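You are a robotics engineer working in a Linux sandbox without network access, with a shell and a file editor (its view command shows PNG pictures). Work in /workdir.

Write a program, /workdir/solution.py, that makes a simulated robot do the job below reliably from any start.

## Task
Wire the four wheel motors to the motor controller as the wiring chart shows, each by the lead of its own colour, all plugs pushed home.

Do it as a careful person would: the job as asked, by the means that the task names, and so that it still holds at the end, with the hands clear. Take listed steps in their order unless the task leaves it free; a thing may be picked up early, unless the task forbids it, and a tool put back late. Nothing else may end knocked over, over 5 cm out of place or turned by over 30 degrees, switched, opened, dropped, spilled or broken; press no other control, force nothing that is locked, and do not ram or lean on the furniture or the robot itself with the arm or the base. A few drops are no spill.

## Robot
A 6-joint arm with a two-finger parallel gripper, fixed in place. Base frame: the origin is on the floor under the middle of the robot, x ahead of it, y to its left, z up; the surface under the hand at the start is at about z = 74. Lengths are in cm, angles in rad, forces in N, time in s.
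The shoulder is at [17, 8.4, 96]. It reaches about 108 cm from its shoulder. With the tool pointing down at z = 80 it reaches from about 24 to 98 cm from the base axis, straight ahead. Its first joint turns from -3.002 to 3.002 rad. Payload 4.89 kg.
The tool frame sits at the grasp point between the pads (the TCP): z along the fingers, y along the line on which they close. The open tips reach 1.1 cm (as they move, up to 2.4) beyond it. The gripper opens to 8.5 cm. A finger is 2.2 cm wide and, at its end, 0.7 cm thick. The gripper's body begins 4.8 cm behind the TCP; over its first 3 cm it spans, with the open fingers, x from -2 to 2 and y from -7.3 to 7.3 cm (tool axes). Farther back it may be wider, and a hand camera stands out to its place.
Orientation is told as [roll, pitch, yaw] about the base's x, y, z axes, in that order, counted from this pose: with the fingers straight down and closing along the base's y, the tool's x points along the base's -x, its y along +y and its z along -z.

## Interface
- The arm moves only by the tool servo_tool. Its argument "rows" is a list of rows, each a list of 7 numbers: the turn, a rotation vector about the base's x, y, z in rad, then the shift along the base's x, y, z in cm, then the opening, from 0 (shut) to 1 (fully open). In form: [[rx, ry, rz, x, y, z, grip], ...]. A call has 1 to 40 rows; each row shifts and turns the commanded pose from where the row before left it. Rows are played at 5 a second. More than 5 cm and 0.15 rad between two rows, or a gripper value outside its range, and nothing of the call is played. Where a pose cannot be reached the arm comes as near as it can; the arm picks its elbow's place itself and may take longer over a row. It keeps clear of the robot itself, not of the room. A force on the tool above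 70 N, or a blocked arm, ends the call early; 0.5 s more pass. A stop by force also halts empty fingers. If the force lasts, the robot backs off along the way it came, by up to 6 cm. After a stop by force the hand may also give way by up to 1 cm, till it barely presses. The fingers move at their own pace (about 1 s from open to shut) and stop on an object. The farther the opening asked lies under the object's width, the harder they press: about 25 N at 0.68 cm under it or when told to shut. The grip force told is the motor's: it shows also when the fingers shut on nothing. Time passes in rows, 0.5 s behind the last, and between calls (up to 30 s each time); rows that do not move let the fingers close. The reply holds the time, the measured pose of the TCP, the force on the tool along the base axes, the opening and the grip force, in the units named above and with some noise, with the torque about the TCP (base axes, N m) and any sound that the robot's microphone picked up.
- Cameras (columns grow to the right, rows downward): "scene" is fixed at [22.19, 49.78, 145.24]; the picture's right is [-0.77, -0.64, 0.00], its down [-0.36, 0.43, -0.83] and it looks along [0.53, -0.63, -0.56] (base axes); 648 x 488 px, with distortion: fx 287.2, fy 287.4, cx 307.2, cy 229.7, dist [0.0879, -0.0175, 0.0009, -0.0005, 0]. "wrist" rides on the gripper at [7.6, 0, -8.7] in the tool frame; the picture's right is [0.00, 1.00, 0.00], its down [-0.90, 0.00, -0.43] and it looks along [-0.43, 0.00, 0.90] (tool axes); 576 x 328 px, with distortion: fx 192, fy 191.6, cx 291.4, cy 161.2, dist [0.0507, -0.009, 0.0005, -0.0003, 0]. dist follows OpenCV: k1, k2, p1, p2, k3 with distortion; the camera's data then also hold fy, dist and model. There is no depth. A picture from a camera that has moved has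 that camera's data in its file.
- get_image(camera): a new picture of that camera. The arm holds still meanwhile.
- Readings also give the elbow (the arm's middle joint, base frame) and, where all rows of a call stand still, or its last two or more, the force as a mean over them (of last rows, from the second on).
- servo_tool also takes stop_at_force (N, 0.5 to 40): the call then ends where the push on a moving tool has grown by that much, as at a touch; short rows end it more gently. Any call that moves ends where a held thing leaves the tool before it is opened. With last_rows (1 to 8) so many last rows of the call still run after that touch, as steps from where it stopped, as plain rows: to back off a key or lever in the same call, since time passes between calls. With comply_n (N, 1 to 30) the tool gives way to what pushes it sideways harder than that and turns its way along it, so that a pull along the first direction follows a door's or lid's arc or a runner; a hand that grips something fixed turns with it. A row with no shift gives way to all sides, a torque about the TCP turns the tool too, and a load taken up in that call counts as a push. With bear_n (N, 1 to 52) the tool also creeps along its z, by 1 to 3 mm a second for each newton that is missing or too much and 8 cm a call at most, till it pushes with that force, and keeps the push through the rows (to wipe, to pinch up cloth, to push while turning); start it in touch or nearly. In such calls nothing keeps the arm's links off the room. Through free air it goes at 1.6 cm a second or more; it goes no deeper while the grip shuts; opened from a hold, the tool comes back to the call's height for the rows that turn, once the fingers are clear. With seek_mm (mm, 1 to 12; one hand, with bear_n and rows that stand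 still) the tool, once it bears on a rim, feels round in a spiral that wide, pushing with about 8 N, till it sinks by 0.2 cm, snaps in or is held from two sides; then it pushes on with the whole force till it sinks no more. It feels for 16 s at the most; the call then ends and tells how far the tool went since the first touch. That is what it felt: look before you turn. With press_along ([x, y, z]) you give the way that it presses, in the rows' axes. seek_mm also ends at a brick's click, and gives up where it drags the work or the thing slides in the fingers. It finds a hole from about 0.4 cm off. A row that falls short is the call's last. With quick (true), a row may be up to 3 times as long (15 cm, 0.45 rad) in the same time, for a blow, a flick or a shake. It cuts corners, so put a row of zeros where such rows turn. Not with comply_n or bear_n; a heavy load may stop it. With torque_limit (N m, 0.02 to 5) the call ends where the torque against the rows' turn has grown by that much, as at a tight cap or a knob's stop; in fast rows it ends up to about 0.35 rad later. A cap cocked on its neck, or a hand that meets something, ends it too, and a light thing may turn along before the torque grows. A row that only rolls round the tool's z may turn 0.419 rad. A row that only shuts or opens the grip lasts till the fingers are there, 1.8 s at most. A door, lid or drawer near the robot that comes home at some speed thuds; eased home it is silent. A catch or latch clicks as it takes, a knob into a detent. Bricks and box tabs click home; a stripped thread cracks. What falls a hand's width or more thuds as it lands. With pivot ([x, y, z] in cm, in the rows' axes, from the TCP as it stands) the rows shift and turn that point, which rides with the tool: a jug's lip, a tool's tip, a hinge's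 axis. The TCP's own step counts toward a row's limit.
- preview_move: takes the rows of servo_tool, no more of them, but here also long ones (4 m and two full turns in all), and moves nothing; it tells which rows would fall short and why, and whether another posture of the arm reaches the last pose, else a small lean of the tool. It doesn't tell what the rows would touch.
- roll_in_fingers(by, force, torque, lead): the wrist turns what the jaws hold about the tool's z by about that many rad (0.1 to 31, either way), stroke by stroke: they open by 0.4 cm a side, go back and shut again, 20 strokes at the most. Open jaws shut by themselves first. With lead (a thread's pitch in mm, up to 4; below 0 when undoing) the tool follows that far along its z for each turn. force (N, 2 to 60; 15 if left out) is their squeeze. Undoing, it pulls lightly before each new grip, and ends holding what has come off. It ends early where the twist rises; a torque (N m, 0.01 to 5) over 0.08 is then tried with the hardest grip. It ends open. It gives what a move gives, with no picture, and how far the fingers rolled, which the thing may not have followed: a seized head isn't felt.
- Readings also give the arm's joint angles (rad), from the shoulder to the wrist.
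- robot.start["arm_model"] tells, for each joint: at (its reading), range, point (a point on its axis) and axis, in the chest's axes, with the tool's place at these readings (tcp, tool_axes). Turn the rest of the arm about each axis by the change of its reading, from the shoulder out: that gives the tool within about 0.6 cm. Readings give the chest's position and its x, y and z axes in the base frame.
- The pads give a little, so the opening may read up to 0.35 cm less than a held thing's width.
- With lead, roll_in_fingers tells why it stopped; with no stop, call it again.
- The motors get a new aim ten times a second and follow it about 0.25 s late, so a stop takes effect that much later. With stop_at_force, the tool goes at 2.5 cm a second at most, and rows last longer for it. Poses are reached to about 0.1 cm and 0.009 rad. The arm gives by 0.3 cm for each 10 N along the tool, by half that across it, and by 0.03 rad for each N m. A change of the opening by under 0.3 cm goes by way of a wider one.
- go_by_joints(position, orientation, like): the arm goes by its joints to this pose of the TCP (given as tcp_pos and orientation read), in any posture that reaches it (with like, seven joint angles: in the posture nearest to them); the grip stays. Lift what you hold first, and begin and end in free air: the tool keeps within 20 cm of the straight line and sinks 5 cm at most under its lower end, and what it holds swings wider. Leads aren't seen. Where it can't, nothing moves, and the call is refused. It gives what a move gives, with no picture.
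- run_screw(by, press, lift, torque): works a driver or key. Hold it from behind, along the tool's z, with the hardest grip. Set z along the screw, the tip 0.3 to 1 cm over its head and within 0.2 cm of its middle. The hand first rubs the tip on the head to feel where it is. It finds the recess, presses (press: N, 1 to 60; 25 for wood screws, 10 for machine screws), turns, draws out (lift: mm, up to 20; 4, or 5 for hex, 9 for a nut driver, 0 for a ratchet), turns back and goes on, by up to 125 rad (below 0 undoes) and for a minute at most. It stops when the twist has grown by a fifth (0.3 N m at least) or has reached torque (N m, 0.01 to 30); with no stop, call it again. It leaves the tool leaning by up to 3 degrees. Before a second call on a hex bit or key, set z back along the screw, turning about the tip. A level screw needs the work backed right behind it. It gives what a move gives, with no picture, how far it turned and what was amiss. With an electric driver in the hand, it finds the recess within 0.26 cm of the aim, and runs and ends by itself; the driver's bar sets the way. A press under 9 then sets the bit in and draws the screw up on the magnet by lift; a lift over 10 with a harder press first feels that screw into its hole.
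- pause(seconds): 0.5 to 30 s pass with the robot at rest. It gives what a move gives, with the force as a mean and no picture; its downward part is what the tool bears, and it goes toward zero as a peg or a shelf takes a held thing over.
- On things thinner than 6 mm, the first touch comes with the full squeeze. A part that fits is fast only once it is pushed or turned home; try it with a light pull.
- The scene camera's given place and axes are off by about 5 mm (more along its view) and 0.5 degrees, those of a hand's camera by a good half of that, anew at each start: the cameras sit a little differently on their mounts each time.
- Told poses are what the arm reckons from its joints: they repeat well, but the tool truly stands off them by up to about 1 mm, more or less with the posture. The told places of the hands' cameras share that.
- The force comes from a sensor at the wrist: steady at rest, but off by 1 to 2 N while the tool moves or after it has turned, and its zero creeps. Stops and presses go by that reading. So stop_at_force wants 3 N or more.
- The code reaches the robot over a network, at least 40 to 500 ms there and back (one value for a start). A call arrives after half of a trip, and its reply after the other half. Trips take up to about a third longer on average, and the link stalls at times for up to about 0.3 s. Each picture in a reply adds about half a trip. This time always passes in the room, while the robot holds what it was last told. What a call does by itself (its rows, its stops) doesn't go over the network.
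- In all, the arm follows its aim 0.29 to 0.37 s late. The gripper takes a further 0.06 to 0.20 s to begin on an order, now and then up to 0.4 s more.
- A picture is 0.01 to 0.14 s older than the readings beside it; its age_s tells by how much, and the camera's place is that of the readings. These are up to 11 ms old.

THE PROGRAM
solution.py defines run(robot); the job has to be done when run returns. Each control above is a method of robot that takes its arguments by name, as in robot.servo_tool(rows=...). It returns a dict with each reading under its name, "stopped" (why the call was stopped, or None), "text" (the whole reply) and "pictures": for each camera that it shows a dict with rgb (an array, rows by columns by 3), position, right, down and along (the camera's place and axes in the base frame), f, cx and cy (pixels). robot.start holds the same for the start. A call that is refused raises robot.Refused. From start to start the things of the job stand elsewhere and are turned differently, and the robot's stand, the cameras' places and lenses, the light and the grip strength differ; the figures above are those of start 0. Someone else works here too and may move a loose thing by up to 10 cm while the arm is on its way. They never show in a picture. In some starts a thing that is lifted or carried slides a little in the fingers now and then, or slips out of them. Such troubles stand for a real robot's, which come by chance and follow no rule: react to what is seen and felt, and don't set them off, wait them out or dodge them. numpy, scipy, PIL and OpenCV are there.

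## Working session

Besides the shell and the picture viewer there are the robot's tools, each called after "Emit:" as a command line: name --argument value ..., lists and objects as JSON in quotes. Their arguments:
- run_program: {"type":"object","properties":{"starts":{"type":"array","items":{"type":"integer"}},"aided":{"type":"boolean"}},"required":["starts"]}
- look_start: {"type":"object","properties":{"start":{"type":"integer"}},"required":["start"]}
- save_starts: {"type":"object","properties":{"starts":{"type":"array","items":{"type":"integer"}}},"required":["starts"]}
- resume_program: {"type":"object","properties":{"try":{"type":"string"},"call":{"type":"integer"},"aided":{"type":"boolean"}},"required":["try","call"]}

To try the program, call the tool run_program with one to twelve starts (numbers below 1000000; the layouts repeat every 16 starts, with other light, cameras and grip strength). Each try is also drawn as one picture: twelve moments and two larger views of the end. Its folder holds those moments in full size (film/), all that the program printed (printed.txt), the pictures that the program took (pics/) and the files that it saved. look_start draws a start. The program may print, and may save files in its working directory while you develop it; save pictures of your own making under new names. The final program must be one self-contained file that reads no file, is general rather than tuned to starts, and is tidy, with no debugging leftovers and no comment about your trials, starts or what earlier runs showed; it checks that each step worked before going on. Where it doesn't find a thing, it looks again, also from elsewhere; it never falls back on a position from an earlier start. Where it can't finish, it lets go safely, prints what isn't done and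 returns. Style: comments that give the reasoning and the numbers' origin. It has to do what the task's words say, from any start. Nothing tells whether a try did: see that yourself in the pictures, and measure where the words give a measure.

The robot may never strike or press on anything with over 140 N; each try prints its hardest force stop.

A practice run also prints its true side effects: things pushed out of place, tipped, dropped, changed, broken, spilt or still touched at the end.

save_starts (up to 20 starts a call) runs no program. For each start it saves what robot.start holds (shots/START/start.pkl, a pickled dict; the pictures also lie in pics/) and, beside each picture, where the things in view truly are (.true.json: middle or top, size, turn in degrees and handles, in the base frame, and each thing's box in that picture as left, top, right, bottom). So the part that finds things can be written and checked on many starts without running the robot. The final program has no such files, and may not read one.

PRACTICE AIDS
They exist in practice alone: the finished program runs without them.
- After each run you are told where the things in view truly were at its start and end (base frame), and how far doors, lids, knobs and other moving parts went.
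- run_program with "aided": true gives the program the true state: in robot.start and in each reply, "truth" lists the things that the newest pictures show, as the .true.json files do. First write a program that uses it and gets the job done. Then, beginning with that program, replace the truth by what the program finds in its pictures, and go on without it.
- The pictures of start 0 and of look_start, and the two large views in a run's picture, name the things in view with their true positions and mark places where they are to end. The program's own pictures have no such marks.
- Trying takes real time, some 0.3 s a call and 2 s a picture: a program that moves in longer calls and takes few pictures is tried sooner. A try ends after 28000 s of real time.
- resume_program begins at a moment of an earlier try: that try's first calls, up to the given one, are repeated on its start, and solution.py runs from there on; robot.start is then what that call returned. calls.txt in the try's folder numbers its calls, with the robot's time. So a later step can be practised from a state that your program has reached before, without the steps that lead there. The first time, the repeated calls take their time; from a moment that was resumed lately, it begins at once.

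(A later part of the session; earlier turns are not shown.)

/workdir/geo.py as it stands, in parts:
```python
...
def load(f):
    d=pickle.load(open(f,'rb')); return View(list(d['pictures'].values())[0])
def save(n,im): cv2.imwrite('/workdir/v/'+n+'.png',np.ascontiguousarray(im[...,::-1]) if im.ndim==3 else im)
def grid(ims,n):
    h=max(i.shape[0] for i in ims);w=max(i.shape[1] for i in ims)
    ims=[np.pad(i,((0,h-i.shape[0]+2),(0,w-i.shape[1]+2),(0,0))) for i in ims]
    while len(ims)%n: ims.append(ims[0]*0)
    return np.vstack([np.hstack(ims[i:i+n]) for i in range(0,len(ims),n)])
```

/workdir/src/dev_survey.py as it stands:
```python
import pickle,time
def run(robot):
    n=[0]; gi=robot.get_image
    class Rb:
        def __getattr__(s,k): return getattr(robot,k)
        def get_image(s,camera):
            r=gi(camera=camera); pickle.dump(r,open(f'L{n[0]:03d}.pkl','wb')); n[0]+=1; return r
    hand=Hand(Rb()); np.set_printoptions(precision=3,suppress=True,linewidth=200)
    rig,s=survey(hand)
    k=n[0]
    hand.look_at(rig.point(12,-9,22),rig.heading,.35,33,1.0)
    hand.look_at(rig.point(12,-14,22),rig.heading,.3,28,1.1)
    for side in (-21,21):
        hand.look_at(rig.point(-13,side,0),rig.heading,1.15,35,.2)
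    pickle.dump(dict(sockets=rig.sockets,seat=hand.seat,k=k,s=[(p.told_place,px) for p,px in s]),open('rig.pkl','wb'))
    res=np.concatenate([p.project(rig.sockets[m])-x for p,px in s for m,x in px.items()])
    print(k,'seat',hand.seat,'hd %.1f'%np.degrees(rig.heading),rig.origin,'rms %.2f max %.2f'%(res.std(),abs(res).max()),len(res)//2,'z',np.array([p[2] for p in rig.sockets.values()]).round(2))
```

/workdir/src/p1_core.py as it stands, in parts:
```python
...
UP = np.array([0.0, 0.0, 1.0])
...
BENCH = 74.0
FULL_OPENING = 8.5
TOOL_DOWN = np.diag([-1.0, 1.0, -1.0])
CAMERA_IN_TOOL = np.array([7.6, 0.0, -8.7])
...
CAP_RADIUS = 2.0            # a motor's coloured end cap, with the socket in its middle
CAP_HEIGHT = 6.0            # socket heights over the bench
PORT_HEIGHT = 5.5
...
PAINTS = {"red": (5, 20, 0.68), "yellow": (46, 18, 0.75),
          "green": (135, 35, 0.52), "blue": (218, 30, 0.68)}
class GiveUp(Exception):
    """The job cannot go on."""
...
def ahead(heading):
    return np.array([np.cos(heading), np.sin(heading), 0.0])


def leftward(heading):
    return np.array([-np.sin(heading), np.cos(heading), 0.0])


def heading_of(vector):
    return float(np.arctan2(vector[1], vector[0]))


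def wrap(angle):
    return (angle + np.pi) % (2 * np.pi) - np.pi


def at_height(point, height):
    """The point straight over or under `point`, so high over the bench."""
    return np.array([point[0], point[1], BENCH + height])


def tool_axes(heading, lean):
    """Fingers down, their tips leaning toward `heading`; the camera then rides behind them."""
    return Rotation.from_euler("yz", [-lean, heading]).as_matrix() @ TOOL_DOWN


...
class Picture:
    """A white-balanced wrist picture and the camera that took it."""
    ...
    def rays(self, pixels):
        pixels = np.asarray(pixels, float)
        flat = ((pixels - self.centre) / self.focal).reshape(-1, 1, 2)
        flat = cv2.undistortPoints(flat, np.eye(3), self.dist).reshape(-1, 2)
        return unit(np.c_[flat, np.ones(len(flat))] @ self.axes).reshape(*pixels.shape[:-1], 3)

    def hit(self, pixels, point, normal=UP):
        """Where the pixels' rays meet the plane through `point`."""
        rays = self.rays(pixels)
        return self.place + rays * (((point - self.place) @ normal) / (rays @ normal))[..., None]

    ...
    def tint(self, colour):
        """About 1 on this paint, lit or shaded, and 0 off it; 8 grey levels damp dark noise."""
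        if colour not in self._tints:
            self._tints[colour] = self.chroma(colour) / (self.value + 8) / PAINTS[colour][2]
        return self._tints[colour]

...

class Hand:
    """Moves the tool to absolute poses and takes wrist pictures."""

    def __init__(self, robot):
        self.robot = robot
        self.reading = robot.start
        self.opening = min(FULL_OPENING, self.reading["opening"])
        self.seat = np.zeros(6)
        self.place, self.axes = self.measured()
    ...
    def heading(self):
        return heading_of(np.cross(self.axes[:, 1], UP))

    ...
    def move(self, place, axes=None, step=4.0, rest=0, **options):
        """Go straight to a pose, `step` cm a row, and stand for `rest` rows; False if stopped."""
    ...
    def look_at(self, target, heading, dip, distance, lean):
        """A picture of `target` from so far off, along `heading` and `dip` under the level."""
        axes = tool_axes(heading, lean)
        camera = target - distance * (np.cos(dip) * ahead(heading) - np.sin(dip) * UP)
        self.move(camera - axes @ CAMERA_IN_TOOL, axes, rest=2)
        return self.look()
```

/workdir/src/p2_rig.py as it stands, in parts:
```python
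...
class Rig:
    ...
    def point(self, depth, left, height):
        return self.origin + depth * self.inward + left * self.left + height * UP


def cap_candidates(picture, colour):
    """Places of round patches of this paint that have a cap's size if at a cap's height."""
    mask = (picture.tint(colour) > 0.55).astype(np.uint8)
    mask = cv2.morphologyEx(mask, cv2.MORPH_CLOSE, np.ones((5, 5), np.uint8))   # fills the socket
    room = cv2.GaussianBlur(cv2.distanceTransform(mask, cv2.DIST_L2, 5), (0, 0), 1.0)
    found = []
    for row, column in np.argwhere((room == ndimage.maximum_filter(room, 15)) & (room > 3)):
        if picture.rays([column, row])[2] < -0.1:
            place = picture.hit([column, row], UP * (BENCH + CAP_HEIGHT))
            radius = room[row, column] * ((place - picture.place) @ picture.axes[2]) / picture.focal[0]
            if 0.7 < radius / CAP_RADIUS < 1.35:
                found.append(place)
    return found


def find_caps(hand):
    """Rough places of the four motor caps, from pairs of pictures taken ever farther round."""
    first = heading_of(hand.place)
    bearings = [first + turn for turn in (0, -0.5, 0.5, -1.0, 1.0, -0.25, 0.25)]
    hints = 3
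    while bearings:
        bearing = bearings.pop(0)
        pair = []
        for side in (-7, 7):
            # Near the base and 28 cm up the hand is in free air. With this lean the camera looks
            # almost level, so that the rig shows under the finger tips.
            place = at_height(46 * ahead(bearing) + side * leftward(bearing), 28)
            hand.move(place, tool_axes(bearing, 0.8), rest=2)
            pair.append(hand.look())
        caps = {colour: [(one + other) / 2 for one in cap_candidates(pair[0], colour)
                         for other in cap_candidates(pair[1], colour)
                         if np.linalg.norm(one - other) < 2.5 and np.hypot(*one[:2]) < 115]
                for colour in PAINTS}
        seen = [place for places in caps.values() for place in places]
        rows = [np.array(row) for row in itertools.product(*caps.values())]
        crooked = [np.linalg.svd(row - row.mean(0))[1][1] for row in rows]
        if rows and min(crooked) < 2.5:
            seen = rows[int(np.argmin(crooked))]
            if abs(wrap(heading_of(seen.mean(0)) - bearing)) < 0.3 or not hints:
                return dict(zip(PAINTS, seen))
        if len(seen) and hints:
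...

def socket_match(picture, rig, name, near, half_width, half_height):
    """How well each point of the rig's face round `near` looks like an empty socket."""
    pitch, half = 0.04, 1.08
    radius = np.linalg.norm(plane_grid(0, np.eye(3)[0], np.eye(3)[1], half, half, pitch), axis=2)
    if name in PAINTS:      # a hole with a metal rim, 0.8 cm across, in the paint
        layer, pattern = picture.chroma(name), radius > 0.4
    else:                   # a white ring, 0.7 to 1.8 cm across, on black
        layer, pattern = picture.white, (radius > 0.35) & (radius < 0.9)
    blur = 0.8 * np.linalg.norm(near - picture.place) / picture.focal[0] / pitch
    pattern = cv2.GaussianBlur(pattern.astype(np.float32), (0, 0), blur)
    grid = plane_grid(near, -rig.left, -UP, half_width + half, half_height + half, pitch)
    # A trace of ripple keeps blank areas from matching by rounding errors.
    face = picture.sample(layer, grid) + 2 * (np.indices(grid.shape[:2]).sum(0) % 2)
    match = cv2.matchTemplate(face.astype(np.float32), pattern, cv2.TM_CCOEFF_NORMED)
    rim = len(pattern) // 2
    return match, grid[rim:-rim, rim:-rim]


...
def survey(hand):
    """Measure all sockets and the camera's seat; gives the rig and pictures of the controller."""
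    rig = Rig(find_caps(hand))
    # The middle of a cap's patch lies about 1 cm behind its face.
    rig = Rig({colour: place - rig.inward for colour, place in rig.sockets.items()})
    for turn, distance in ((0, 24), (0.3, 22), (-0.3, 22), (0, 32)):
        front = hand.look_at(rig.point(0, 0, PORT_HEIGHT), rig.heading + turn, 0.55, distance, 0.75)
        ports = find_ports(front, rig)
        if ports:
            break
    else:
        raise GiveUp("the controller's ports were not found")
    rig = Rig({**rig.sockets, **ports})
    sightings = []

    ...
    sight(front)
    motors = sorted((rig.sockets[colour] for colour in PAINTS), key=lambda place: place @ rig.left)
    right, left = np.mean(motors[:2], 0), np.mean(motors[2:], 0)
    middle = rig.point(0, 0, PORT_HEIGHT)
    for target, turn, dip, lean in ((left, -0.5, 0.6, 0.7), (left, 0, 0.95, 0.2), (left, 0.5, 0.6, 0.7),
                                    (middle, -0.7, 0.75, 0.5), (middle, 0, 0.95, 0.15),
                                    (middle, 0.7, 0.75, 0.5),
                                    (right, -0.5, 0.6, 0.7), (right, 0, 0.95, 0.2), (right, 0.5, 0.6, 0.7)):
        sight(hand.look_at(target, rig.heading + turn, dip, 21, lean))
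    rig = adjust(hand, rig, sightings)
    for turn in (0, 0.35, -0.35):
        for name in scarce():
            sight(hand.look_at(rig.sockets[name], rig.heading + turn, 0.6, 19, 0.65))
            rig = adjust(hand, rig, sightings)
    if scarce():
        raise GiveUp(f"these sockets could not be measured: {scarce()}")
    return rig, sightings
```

Emit:
run_program --starts '[0,1,2,8]' --aided true

```text
start 0: the program ran to its end; ended at 45 s after 32 calls; force stops 0; side effects: none; picture: runs/005_start0/film.png
truly, at the start (base frame, cm): red motor lead middle [58.7, -16.9, 74.3]; red plug middle [76.3, -10.9, 74.8], turned -122.0 degrees; red plug middle [60.8, -35.5, 74.7], turned -122.0 degrees; yellow motor lead middle [72.0, -13.0, 74.3]; yellow plug middle [84.2, -16.4, 74.7], turned -154.0 degrees; yellow plug middle [67.0, -24.7, 74.7], turned -154.0 degrees; green motor lead middle [26.5, -65.0, 74.4]; green plug middle [33.0, -75.6, 74.7], turned -98.0 degrees; green plug middle [36.4, -57.0, 74.8], turned -98.0 degrees; blue motor lead middle [28.1, -64.2, 74.3]; blue plug middle [30.7, -83.1, 74.7], turned -127.0 degrees; blue plug middle [45.2, -58.0, 74.7], turned -120.0 degrees
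truly, at the end (base frame, cm): red motor lead middle [58.7, -16.9, 74.3]; red plug middle [76.3, -10.9, 74.8], turned -122.0 degrees; red plug middle [60.8, -35.5, 74.7], turned -122.0 degrees; yellow motor lead middle [72.0, -13.0, 74.3]; yellow plug middle [84.2, -16.4, 74.7], turned -154.0 degrees; yellow plug middle [67.0, -24.7, 74.7], turned -154.0 degrees; green motor lead middle [26.5, -65.0, 74.4]; green plug middle [33.0, -75.6, 74.7], turned -98.0 degrees; green plug middle [36.4, -57.0, 74.8], turned -98.0 degrees; blue motor lead middle [28.1, -64.2, 74.3]; blue plug middle [30.7, -83.1, 74.7], turned -127.0 degrees; blue plug middle [45.2, -58.0, 74.7], turned -120.0 degrees
12 seat [ 0.068  0.261 -0.335 -0.002 -0.006  0.001] hd -45.1 [ 57.318 -49.037  74.   ] rms 0.18 max 0.67 38 z [79.91 79.93 79.91 79.94 79.4  79.43 79.44 79.43]

start 1: the program crashed; ended at 24 s after 40 calls; force stops 0; side effects: none; picture: runs/005_start1/film.png
truly, at the start (base frame, cm): red motor lead middle [55.9, -16.7, 74.3]; red plug middle [73.7, -11.5, 74.7], turned -125.0 degrees; red plug middle [57.2, -35.3, 74.7], turned -125.0 degrees; yellow motor lead middle [77.4, -13.4, 74.3]; yellow plug middle [89.7, -14.7, 74.7], turned -146.0 degrees; yellow plug middle [73.9, -25.4, 74.7], turned -146.0 degrees; green motor lead middle [24.5, -48.5, 74.3]; green plug middle [24.5, -61.1, 74.7], turned -131.0 degrees; green plug middle [37.0, -46.8, 74.7], turned -131.0 degrees; blue motor lead middle [21.9, -47.7, 74.3]; blue plug middle [22.8, -66.2, 74.7], turned -126.0 degrees; blue plug middle [39.8, -42.7, 74.7], turned -126.0 degrees
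truly, at the end (base frame, cm): red motor lead middle [55.9, -16.7, 74.3]; red plug middle [73.7, -11.5, 74.7], turned -125.0 degrees; red plug middle [57.2, -35.3, 74.7], turned -125.0 degrees; yellow motor lead middle [77.4, -13.4, 74.3]; yellow plug middle [89.7, -14.7, 74.7], turned -146.0 degrees; yellow plug middle [73.9, -25.4, 74.7], turned -146.0 degrees; green motor lead middle [24.5, -48.5, 74.3]; green plug middle [24.5, -61.1, 74.7], turned -131.0 degrees; green plug middle [37.0, -46.8, 74.7], turned -131.0 degrees; blue motor lead middle [21.9, -47.7, 74.3]; blue plug middle [22.8, -66.2, 74.7], turned -126.0 degrees; blue plug middle [39.8, -42.7, 74.7], turned -126.0 degrees
Traceback (most recent call last):
  File "solution.py", line 420, in run
    rig,s=survey(hand)
          ~~~~~~^^^^^^
  File "solution.py", line 369, in survey
    rig = Rig(find_caps(hand))
              ~~~~~~~~~^^^^^^
  File "solution.py", line 299, in find_caps
    raise GiveUp("the four motors were not found")
<run_path>.GiveUp: the four motors were not found

start 2: the program crashed; ended at 56 s after 40 calls; force stops 0; side effects: none; picture: runs/005_start2/film.png
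truly, at the start (base frame, cm): red motor lead middle [60.0, -13.5, 74.3]; red plug middle [78.6, -14.5, 74.7], turned -144.0 degrees; red plug middle [55.0, -31.5, 74.7], turned -144.0 degrees; yellow motor lead middle [55.3, -10.1, 74.4]; yellow plug middle [67.9, -10.7, 74.8], turned -141.0 degrees; yellow plug middle [53.1, -22.6, 74.8], turned -142.0 degrees; green motor lead middle [25.8, -63.2, 74.3]; green plug middle [30.3, -75.0, 74.7], turned -111.0 degrees; green plug middle [37.0, -57.2, 74.7], turned -111.0 degrees; blue motor lead middle [17.5, -42.0, 74.2]; blue plug middle [17.5, -60.6, 74.7], turned -129.0 degrees; blue plug middle [35.6, -38.1, 74.7], turned -129.0 degrees
truly, at the end (base frame, cm): red motor lead middle [60.0, -13.5, 74.3]; red plug middle [78.6, -14.5, 74.7], turned -144.0 degrees; red plug middle [55.0, -31.5, 74.7], turned -144.0 degrees; yellow motor lead middle [55.3, -10.1, 74.4]; yellow plug middle [67.9, -10.7, 74.8], turned -141.0 degrees; yellow plug middle [53.1, -22.6, 74.8], turned -142.0 degrees; green motor lead middle [25.8, -63.2, 74.3]; green plug middle [30.3, -75.0, 74.7], turned -111.0 degrees; green plug middle [37.0, -57.2, 74.7], turned -111.0 degrees
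Traceback (most recent call last):
  File "solution.py", line 420, in run
    rig,s=survey(hand)
          ~~~~~~^^^^^^
  File "solution.py", line 369, in survey
    rig = Rig(find_caps(hand))
              ~~~~~~~~~^^^^^^
  File "solution.py", line 299, in find_caps
    raise GiveUp("the four motors were not found")
<run_path>.GiveUp: the four motors were not found

start 8: the program ran to its end; ended at 52 s after 36 calls; force stops 0; side effects: none; picture: runs/005_start8/film.png
truly, at the start (base frame, cm): red motor lead middle [58.3, -16.9, 72.9]; red plug middle [74.8, -8.7, 74.7], turned -116.0 degrees; red plug middle [62.5, -34.7, 74.8], turned -116.0 degrees; yellow motor lead middle [60.6, -30.2, 74.3]; yellow plug middle [70.5, -22.4, 74.7], turned -101.0 degrees; yellow plug middle [67.0, -41.1, 74.7], turned -101.0 degrees; green motor lead middle [29.5, -74.5, 74.3]; green plug middle [34.3, -86.2, 74.7], turned -109.0 degrees; green plug middle [40.4, -68.2, 74.7], turned -109.0 degrees; blue motor lead middle [36.2, -60.3, 74.3]; blue plug middle [30.4, -77.9, 74.8], turned -148.0 degrees; blue plug middle [54.7, -62.3, 74.7], turned -147.0 degrees
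truly, at the end (base frame, cm): red motor lead middle [58.3, -16.9, 72.9]; red plug middle [74.8, -8.7, 74.7], turned -116.0 degrees; red plug middle [62.5, -34.7, 74.8], turned -116.0 degrees; yellow motor lead middle [60.6, -30.2, 74.3]; yellow plug middle [70.5, -22.4, 74.7], turned -101.0 degrees; yellow plug middle [67.0, -41.1, 74.7], turned -101.0 degrees; green motor lead middle [29.5, -74.5, 74.3]; green plug middle [34.3, -86.2, 74.7], turned -109.0 degrees; green plug middle [40.4, -68.2, 74.7], turned -109.0 degrees; blue motor lead middle [36.2, -60.3, 74.3]; blue plug middle [30.4, -77.9, 74.8], turned -148.0 degrees; blue plug middle [54.7, -62.3, 74.7], turned -147.0 degrees
14 seat [-0.015 -0.097 -0.002  0.006 -0.002 -0.002] hd -45.0 [ 61.066 -52.551  74.   ] rms 0.09 max 0.23 38 z [79.93 79.98 79.96 79.95 79.46 79.47 79.46 79.48]
```

```bash
df -h /workdir | tail -1
```

```text
/dev/vda        252G  1.6G   80G   2% /
```

```bash
cd /workdir && cat > dv.py <<'EOF'
import sys,glob,pickle
from geo import save,grid
for f in sorted(glob.glob('/workdir/src/p[0-9]*.py')): exec(compile(open(f).read(),f,'exec'))
def raw(f): return pickle.load(open(f,'rb'))
def pic(f,seat=np.zeros(6)): return Picture(raw(f)['pictures']['wrist'],seat)
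def u8(a): return np.ascontiguousarray(np.clip(a,0,255).astype(np.uint8))
EOF
python3 -c "
from dv import *
ims=[]
for f in ['runs/005_start1/L002.pkl','runs/005_start1/L003.pkl','runs/005_start2/L004.pkl','runs/005_start2/L005.pkl']:
    p=pic(f);print({c:[x[:2].round(1) for x in cap_candidates(p,c)] for c in PAINTS})
    m=sum((p.tint(c)>.55)[...,None]*np.array(k) for c,k in zip(PAINTS,[(255,0,0),(255,255,0),(0,255,0),(0,80,255)]))
    ims+=[u8(p.rgb)[::-1,::-1],u8(m)[::-1,::-1]]
save('a',grid(ims,2))
"
```

```text
{'red': [], 'yellow': [array([ -5.1, -55.5]), array([97.3,  9.5]), array([106.3,  21.5])], 'green': [array([ 46.2, -56. ])], 'blue': [array([ 36.1, -64.6]), array([140.3,  20.8]), array([177.5,  37.4])]}
{'red': [], 'yellow': [array([ -5.1, -55.5]), array([95. ,  7.6]), array([100.,  13.]), array([107.3,  21.9])], 'green': [array([ 46.2, -56. ])], 'blue': [array([ 36.4, -65. ]), array([130.9,  16.5]), array([150.7,  25.5])]}
{'red': [array([ 75.5, -17.6])], 'yellow': [array([ 66.9, -26.5])], 'green': [array([ 41.3, -51.4])], 'blue': [array([69.8, 18.6]), array([136.9,  25. ]), array([139.3,  26.2]), array([189.3,  46. ])]}
{'red': [array([ 75.2, -17. ])], 'yellow': [array([ 66.3, -26.1])], 'green': [], 'blue': [array([76.5, 28.7]), array([94.2, 42.2])]}
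```

View /workdir/v/a.png

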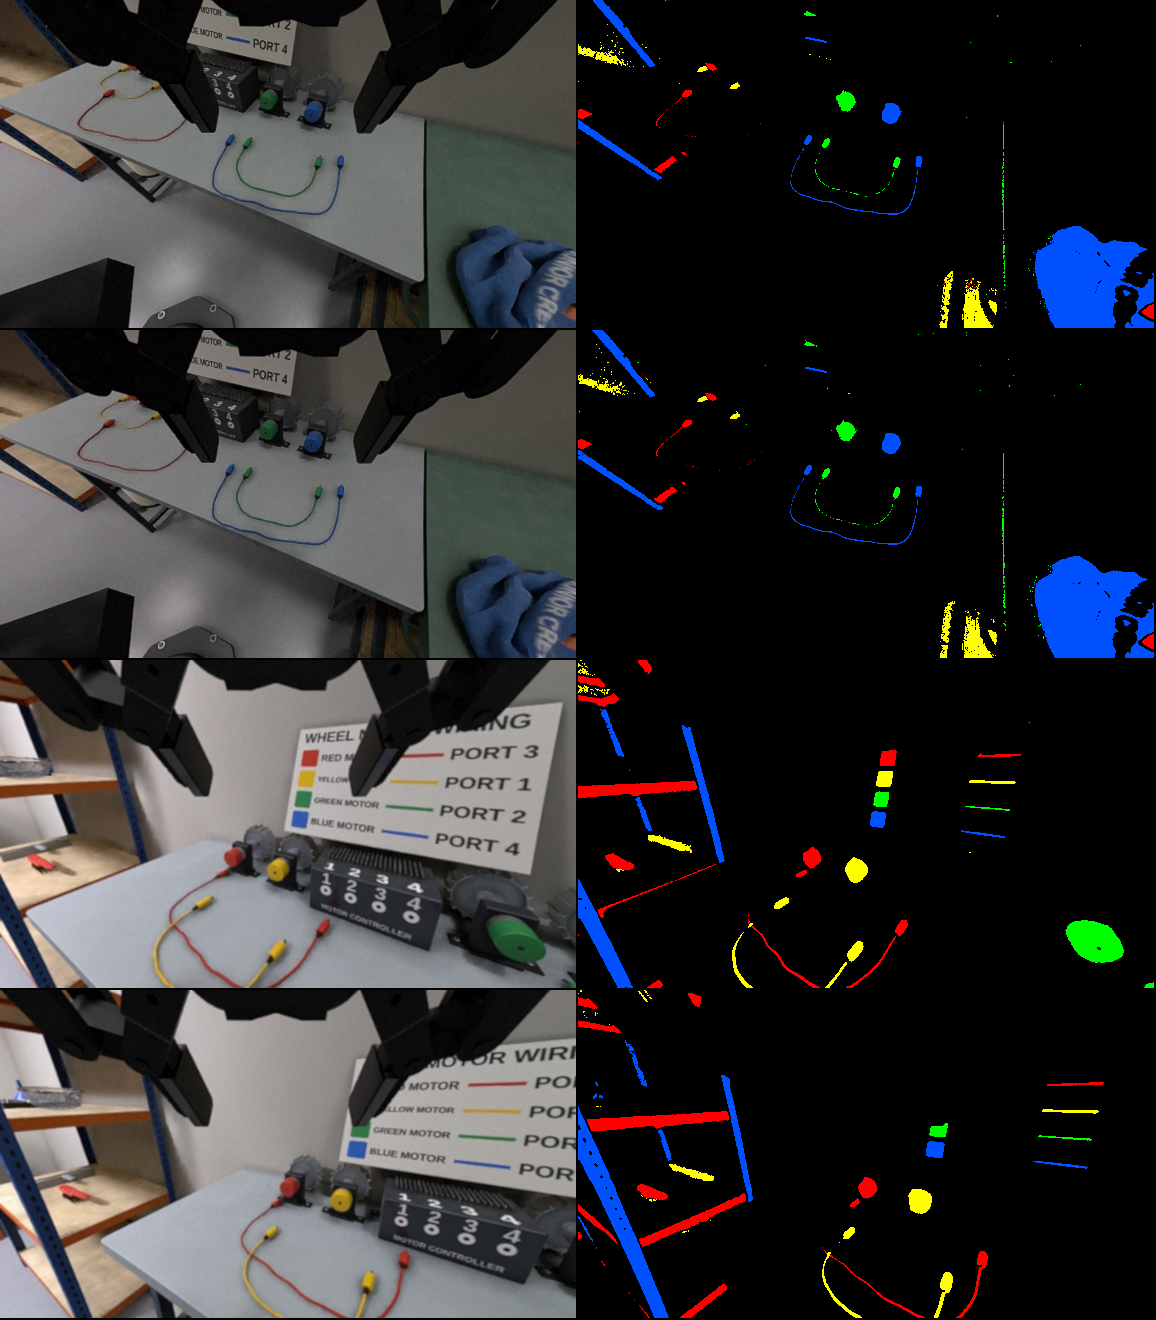

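```bash
cd /workdir && cat src/p1_core.py src/p2_rig.py > solution.py; cat >> solution.py <<'EOF'
def run(robot):
    hand=Hand(robot); b=heading_of(hand.place)
    hand.move(at_height(46*ahead(b)-7*leftward(b),28),tool_axes(b,.8)); print(hand.reading['text'])
    hand.move(at_height(55*ahead(-.78),25),tool_axes(-.78,.2))
    first=True
    for h in (28,3):
      for lean in ((0.2,.5,.8) if h>5 else (0.17,)):
       for hd in ((None,) if h>5 else (-.78,-.78-1.2,-.78+1.2)):
        print('h',h,'lean',lean,hd)
        for b in (-1.4,-1.1,-.8,-.5,-.2,.1):
            s=''
            for r in ((35,40,45,50,55) if h>5 else (30,35,40,45,95,100)):
                p=at_height(r*ahead(b),h);R=tool_axes(b if hd is None else hd,lean)
                q=robot.preview_move(rows=[[*map(float,Rotation.from_matrix(R@hand.axes.T).as_rotvec()),*map(float,p-hand.place),1]])
                bad='short' in q['text'] and 'no row' not in q['text']
                if first or (bad and first is not None): print(q['text'],[k for k in q]); first=None if bad else False
                s+='x' if bad else '.'
            print(s,end=' ')
        print()
EOF
```

```text
(no output)
```

Emit:
run_program --starts '[1]'

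```text
start 1: the program ran to its end; ended at 21 s after 200 calls; force stops 0; side effects: none; picture: runs/006_start1/film.png
truly, at the start (base frame, cm): red motor lead middle [55.9, -16.7, 74.3]; red plug middle [73.7, -11.5, 74.7], turned -125.0 degrees; red plug middle [57.2, -35.3, 74.7], turned -125.0 degrees; yellow motor lead middle [77.4, -13.4, 74.3]; yellow plug middle [89.7, -14.7, 74.7], turned -146.0 degrees; yellow plug middle [73.9, -25.4, 74.7], turned -146.0 degrees; green motor lead middle [24.5, -48.5, 74.3]; green plug middle [24.5, -61.1, 74.7], turned -131.0 degrees; green plug middle [37.0, -46.8, 74.7], turned -131.0 degrees; blue motor lead middle [21.9, -47.7, 74.3]; blue plug middle [22.8, -66.2, 74.7], turned -126.0 degrees; blue plug middle [39.8, -42.7, 74.7], turned -126.0 degrees
truly, at the end (base frame, cm): red motor lead middle [55.9, -16.7, 74.3]; red plug middle [73.7, -11.5, 74.7], turned -125.0 degrees; red plug middle [57.2, -35.3, 74.7], turned -125.0 degrees; yellow motor lead middle [77.4, -13.4, 74.3]; yellow plug middle [89.7, -14.7, 74.7], turned -146.0 degrees; yellow plug middle [73.9, -25.4, 74.7], turned -146.0 degrees; green motor lead middle [24.5, -48.5, 74.3]; green plug middle [24.5, -61.1, 74.7], turned -131.0 degrees; green plug middle [37.0, -46.8, 74.7], turned -131.0 degrees; blue motor lead middle [21.9, -47.7, 74.3]; blue plug middle [22.8, -66.2, 74.7], turned -126.0 degrees; blue plug middle [39.8, -42.7, 74.7], turned -126.0 degrees
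time: 1.8
tcp_pos: [8.92, -46.2, 104.21]
orientation: [0.002, -0.225, -0.375]
contact_force: [0.3, -0.1, 1.0]
wrist_torque: [0.08, 0.07, -0.03]
opening: 8.52
finger_force: 0.0
joint angles: [-1.925, -0.131, 0.0, 1.969, 1.84, 1.346, -1.55]
elbow: [8.6, 4.99, 138.1]
out of reach, approached as far as the arm can: row 5 (row 5: the arm would meet the robot's body; short by 0.6 cm and 0.122 rad)
joints allow a turn about the tool's z of: [4.538, -1.396]
chest position: [-0.01, -0.0, 95.99]
chest axes: [[1.0, 0.0, 0.0], [0.0, 1.0, 0.0], [0.0, 0.0, 1.0]]
h 28 lean 0.2 None
would fall short: row 1 (row 1: the arm would meet the robot's body; short by 4.2 cm and 0.07 rad; no clear posture reaches the last pose from here; it does with the tool turned by [-0.052, 0.244, -0.052] rad about the base axes) ['stopped', 'text', 'would fall short', 'pictures']
xxx.. ..... ..... ..... ..... ..... 
h 28 lean 0.5 None
.xxx. ..... ..... ..... ..... ..... 
h 28 lean 0.8 None
..xxx ..... x.... x.... x.... x.... 
h 3 lean 0.17 -0.78
xxx..x x....x xx.... xx.... xx.... xx.... 
h 3 lean 0.17 -1.98
xxx..x x....x x....x x....x x....x x....x 
h 3 lean 0.17 0.41999999999999993
xxx.xx x....x x....x x..... xx.... xx....
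```

```bash
cd /workdir && cat src/p1_core.py src/p2_rig.py > solution.py; cat >> solution.py <<'EOF'
def run(robot):
    hand=Hand(robot)
    hand.move(at_height(55*ahead(-.78),28))
    hand.move(at_height(55*ahead(-.9),15),tool_axes(-.78,.2))
    out=''
    for h,lean,hd in ((3,.17,-.78),(3,.17,.6),(3,.17,-2.2),(3,.5,-.78),(3,0,-.78),(12,.17,-.78),(22,.17,-.78)):
        out+=f'h {h} lean {lean} hd {hd}: '
        for y in (-35,-45,-55,-65,-80):
            for x in (-5,0,5,10,15,20):
                p=np.array([x,y,BENCH+h]);R=tool_axes(hd,lean)
                q=robot.preview_move(rows=[[*map(float,Rotation.from_matrix(R@hand.axes.T).as_rotvec()),*map(float,p-hand.place),1]])
                out+='x' if 'would fall short' in q else '.'
                if 'would fall short' not in q: good=q
            out+=' '
        out+='\n'
    print(out,{k:v for k,v in good.items() if k!='truth'})
EOF
```

```text
(no output)
```

Emit:
run_program --starts '[12]' --aided true

```text
start 12: the program ran to its end; ended at 63 s after 212 calls; force stops 0; side effects: none; picture: runs/007_start12/film.png
truly, at the start (base frame, cm): red motor lead middle [48.3, -19.4, 74.3]; red plug middle [66.7, -17.1, 74.7], turned -134.0 degrees; red plug middle [46.5, -38.0, 74.7], turned -134.0 degrees; yellow motor lead middle [59.9, -11.9, 74.4]; yellow plug middle [71.9, -13.8, 74.7], turned -150.0 degrees; yellow plug middle [57.3, -24.1, 74.7], turned -144.0 degrees; green motor lead middle [16.0, -40.1, 74.3]; green plug middle [20.5, -51.2, 74.7], turned -108.0 degrees; green plug middle [27.3, -35.1, 74.7], turned -114.0 degrees; blue motor lead middle [16.7, -45.3, 74.2]; blue plug middle [8.0, -61.1, 74.7], turned -154.0 degrees; blue plug middle [34.7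, -50.7, 74.7], turned -158.0 degrees
truly, at the end (base frame, cm): red motor lead middle [48.3, -19.4, 74.3]; red plug middle [66.7, -17.1, 74.7], turned -134.0 degrees; red plug middle [46.5, -38.0, 74.7], turned -134.0 degrees; yellow motor lead middle [59.9, -11.9, 74.4]; yellow plug middle [71.9, -13.8, 74.7], turned -150.0 degrees; yellow plug middle [57.3, -24.1, 74.7], turned -144.0 degrees; green motor lead middle [16.0, -40.1, 74.3]; green plug middle [20.5, -51.2, 74.7], turned -108.0 degrees; green plug middle [27.3, -35.1, 74.7], turned -114.0 degrees; blue motor lead middle [16.7, -45.3, 74.2]; blue plug middle [8.0, -61.1, 74.7], turned -154.0 degrees; blue plug middle [34.7, -50.7, 74.7], turned -158.0 degrees
h 3 lean 0.17 hd -0.78: xxxx.. xxx... xx.... ...... ...... 
h 3 lean 0.17 hd 0.6: xxxx.. xxx... xx.... ...... ...... 
h 3 lean 0.17 hd -2.2: xxx... xx.... x..... ...... ...... 
h 3 lean 0.5 hd -0.78: xxxxxx xxxxx. xxxx.. xx.... ...... 
h 3 lean 0 hd -0.78: xxx... xx.... x..... ...... ...... 
h 12 lean 0.17 hd -0.78: xxxx.. xxx... xx.... x..... ...... 
h 22 lean 0.17 hd -0.78: xxxx.. xxx... x..... xx.... ...... 
 {'stopped': None, 'text': 'every row is in reach', 'every row is in reach': '', 'pictures': {}}
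```

```bash
cd /workdir && python3 - <<'EOF'
import re
s=open('src/p1_core.py').read()
a=s.index('class Hand:')
s=s[:a]+'''def tool_heading(axes):
    return heading_of(np.cross(axes[:, 1], UP))


def steps_between(start, end, step, turn):
    """Rows of (turn, shift), at most so long, from one pose (place, axes) to another."""
    # The last joint is at mid-range when the hand heads away from the base, so the hand swings
    # about the vertical by the side that does not cross the opposite heading.
    outward = heading_of(start[0] + end[0])
    swing = wrap(tool_heading(end[1]) - outward) - wrap(tool_heading(start[1]) - outward)
    tilt = (Rotation.from_rotvec(-swing * UP) * Rotation.from_matrix(end[1] @ start[1].T)).as_rotvec()
    shift = end[0] - start[0]
    count = int(np.ceil(max(np.linalg.norm(shift) / step,
                            np.hypot(swing, np.linalg.norm(tilt)) / turn, 1)))
    turns = [Rotation.from_rotvec(swing * UP * k / count) * Rotation.from_rotvec(tilt * k / count)
             for k in range(count + 1)]
    return [np.r_[(after * before.inv()).as_rotvec(), shift / count]
            for before, after in zip(turns, turns[1:])]


def viewing_pose(target, heading, dip, distance, lean):
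    """The pose from which the camera sees `target` along `heading` and `dip` under the level."""
    axes = tool_axes(heading, lean)
    camera = target - distance * (np.cos(dip) * ahead(heading) - np.sin(dip) * UP)
    return camera - axes @ CAMERA_IN_TOOL, axes


class Hand:
    """Moves the tool to absolute poses and takes wrist pictures."""

    def __init__(self, robot):
        self.robot = robot
        self.reading = robot.start
        self.opening = min(FULL_OPENING, self.reading["opening"])
        self.seat = np.zeros(6)
        self.place, self.axes = self.measured()

    def measured(self):
        axes = Rotation.from_euler("xyz", self.reading["orientation"]).as_matrix() @ TOOL_DOWN
        return np.array(self.reading["tcp_pos"], float), axes

    def force(self):
        return np.array(self.reading.get("mean force", self.reading["contact_force"]), float)

    def rows(self, steps):
        grip = float(np.clip(self.opening / FULL_OPENING, 0, 1))
        return [[*map(float, step), grip] for step in steps]

    def can_reach(self, *poses):
        """Whether the arm can go through these poses, one after the other."""
        way = [(self.place, self.axes), *poses]
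        steps = [step for leg in zip(way, way[1:]) for step in steps_between(*leg, 50, 1.0)]
        return "would fall short" not in self.robot.preview_move(rows=self.rows(steps))["text"]

    def play(self, steps, **options):
        """Play rows of (turn, shift); False if they were stopped or fell short."""
        rows = self.rows(steps)
        for first in range(0, len(rows), 40):
            self.reading = self.robot.servo_tool(rows=rows[first:first + 40], **options)
            if self.reading["stopped"] or "out of reach" in self.reading["text"]:
                return False
        return True

    def move(self, place, axes=None, step=4.0, rest=0, **options):
        """Go straight to a pose, `step` cm a row, and stand for `rest` rows; False if stopped."""
        axes = self.axes if axes is None else axes
        steps = steps_between((self.place, self.axes), (place, axes), step, 0.12)
        through = self.play(steps + [np.zeros(6)] * rest, **options)
        # Rows add to the commanded pose. That is the aim, unless the arm stands farther off than
        # its stated 0.1 cm and 0.009 rad; the measured pose is then the better guess.
        self.place, self.axes = self.measured()
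        if through and np.linalg.norm(self.place - place) < 0.15:
            self.place = np.array(place, float)
        if through and Rotation.from_matrix(axes @ self.axes.T).magnitude() < 0.012:
            self.axes = axes
        return through

    def grip(self, opening):
        """Set the opening (0: squeeze) and wait for the fingers; gives the opening reached."""
        self.opening = opening
        self.play([np.zeros(6)] * 3)
        return self.reading["opening"]

    def look(self):
        return Picture(self.robot.get_image(camera="wrist")["pictures"]["wrist"], self.seat)

    def look_from(self, place, axes):
        """A picture from this pose, or from as near to it as the arm comes."""
        self.move(place, axes, rest=2)
        return self.look()

'''
open('src/p1_core.py','w').write(s)
s=open('src/p2_rig.py').read()
a=s.index('def cap_candidates');b=s.index('def socket_match')
s=s[:a]+'''def cap_candidates(picture, colour):
    """Places of round patches of this paint that have a cap's size if at a cap's height."""
    mask = (picture.tint(colour) > 0.55).astype(np.uint8)
    mask = cv2.morphologyEx(mask, cv2.MORPH_CLOSE, np.ones((5, 5), np.uint8))   # fills the socket
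    room = cv2.GaussianBlur(cv2.distanceTransform(mask, cv2.DIST_L2, 5), (0, 0), 1.0)
    circle = np.array([ahead(angle)[:2] for angle in np.linspace(0, 2 * np.pi, 36)])
    found = []
    for row, column in np.argwhere((room == ndimage.maximum_filter(room, 15)) & (room > 3)):
        around = ndimage.map_coordinates(mask, ([row, column] + 2.3 * room[row, column] * circle).T, order=0)
        if around.mean() < 0.2 and picture.rays([column, row])[2] < -0.25:
            place = picture.hit([column, row], UP * (BENCH + CAP_HEIGHT))
            radius = room[row, column] * ((place - picture.place) @ picture.axes[2]) / picture.focal[0]
            if 0.7 < radius / CAP_RADIUS < 1.35:
                found.append(place)
    return found


def find_caps(hand):
    """Rough places of the four motor caps, from pictures taken along an arc round the base."""
    aim = heading_of(hand.place)
    bearings = list(aim + 0.25 * np.arange(-5, 6))
    seen = {colour: [] for colour in PAINTS}
    caps = {colour: [] for colour in PAINTS}
    while bearings:
        bearing = min(bearings, key=lambda bearing: abs(bearing - aim))
        bearings.remove(bearing)
        # As near to the base and as high as the hand starts, it is in free air.
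        pose = at_height(50 * ahead(bearing), 31), tool_axes(bearing, 0.45)
        if not hand.can_reach(pose):
            continue
        picture = hand.look_from(*pose)
        for colour in PAINTS:
            # Only a patch that truly is at a cap's height stays put from one view to another.
            fresh = cap_candidates(picture, colour)
            caps[colour] += [(new + old) / 2 for new in fresh for old in seen[colour]
                             if np.linalg.norm(new - old) < 1.8]
            seen[colour] += fresh
        rows = [np.array(row) for row in itertools.product(*(places[-6:] for places in caps.values()))]
        crooked = [np.linalg.svd(row - row.mean(0))[1][1] for row in rows]
        if rows and min(crooked) < 2.5:
            return dict(zip(PAINTS, rows[int(np.argmin(crooked))]))
        hints = [heading_of(np.median(places, 0)) for places in seen.values() if places]
        aim = np.mean(hints) if hints else aim
    raise GiveUp("the four motors were not found")


'''+s[b:]
s=s.replace("hand.look_at(rig.point(0, 0, PORT_HEIGHT), rig.heading + turn, 0.55, distance, 0.75)","hand.look_from(*viewing_pose(rig.point(0, 0, PORT_HEIGHT), rig.heading + turn,\n                                             0.6, distance, 0.7))")
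s=s.replace("hand.look_at(target, rig.heading + turn, dip, 21, lean)","hand.look_from(*viewing_pose(target, rig.heading + turn, dip, 21, lean))")
s=s.replace("hand.look_at(rig.sockets[name], rig.heading + turn, 0.6, 19, 0.65)","hand.look_from(*viewing_pose(rig.sockets[name], rig.heading + turn, 0.6, 19, 0.65))")
open('src/p2_rig.py','w').write(s)
s=open('src/dev_survey.py').read()
s=re.sub(r"hand.look_at\((.*)\)\n",r"hand.look_from(*viewing_pose(\1))\n",s)
s=s.replace("        def get_image","        def servo_tool(s,**k):\n            r=robot.servo_tool(**k)\n            if r['stopped'] or 'out of reach' in r['text']: print(n[0],r['stopped'],[l for l in r['text'].split('\\n') if 'reach' in l])\n            return r\n        def get_image")
open('src/dev_survey.py','w').write(s)
EOF
cat src/p1_core.py src/p2_rig.py src/dev_survey.py > solution.py
```

```text
(no output)
```

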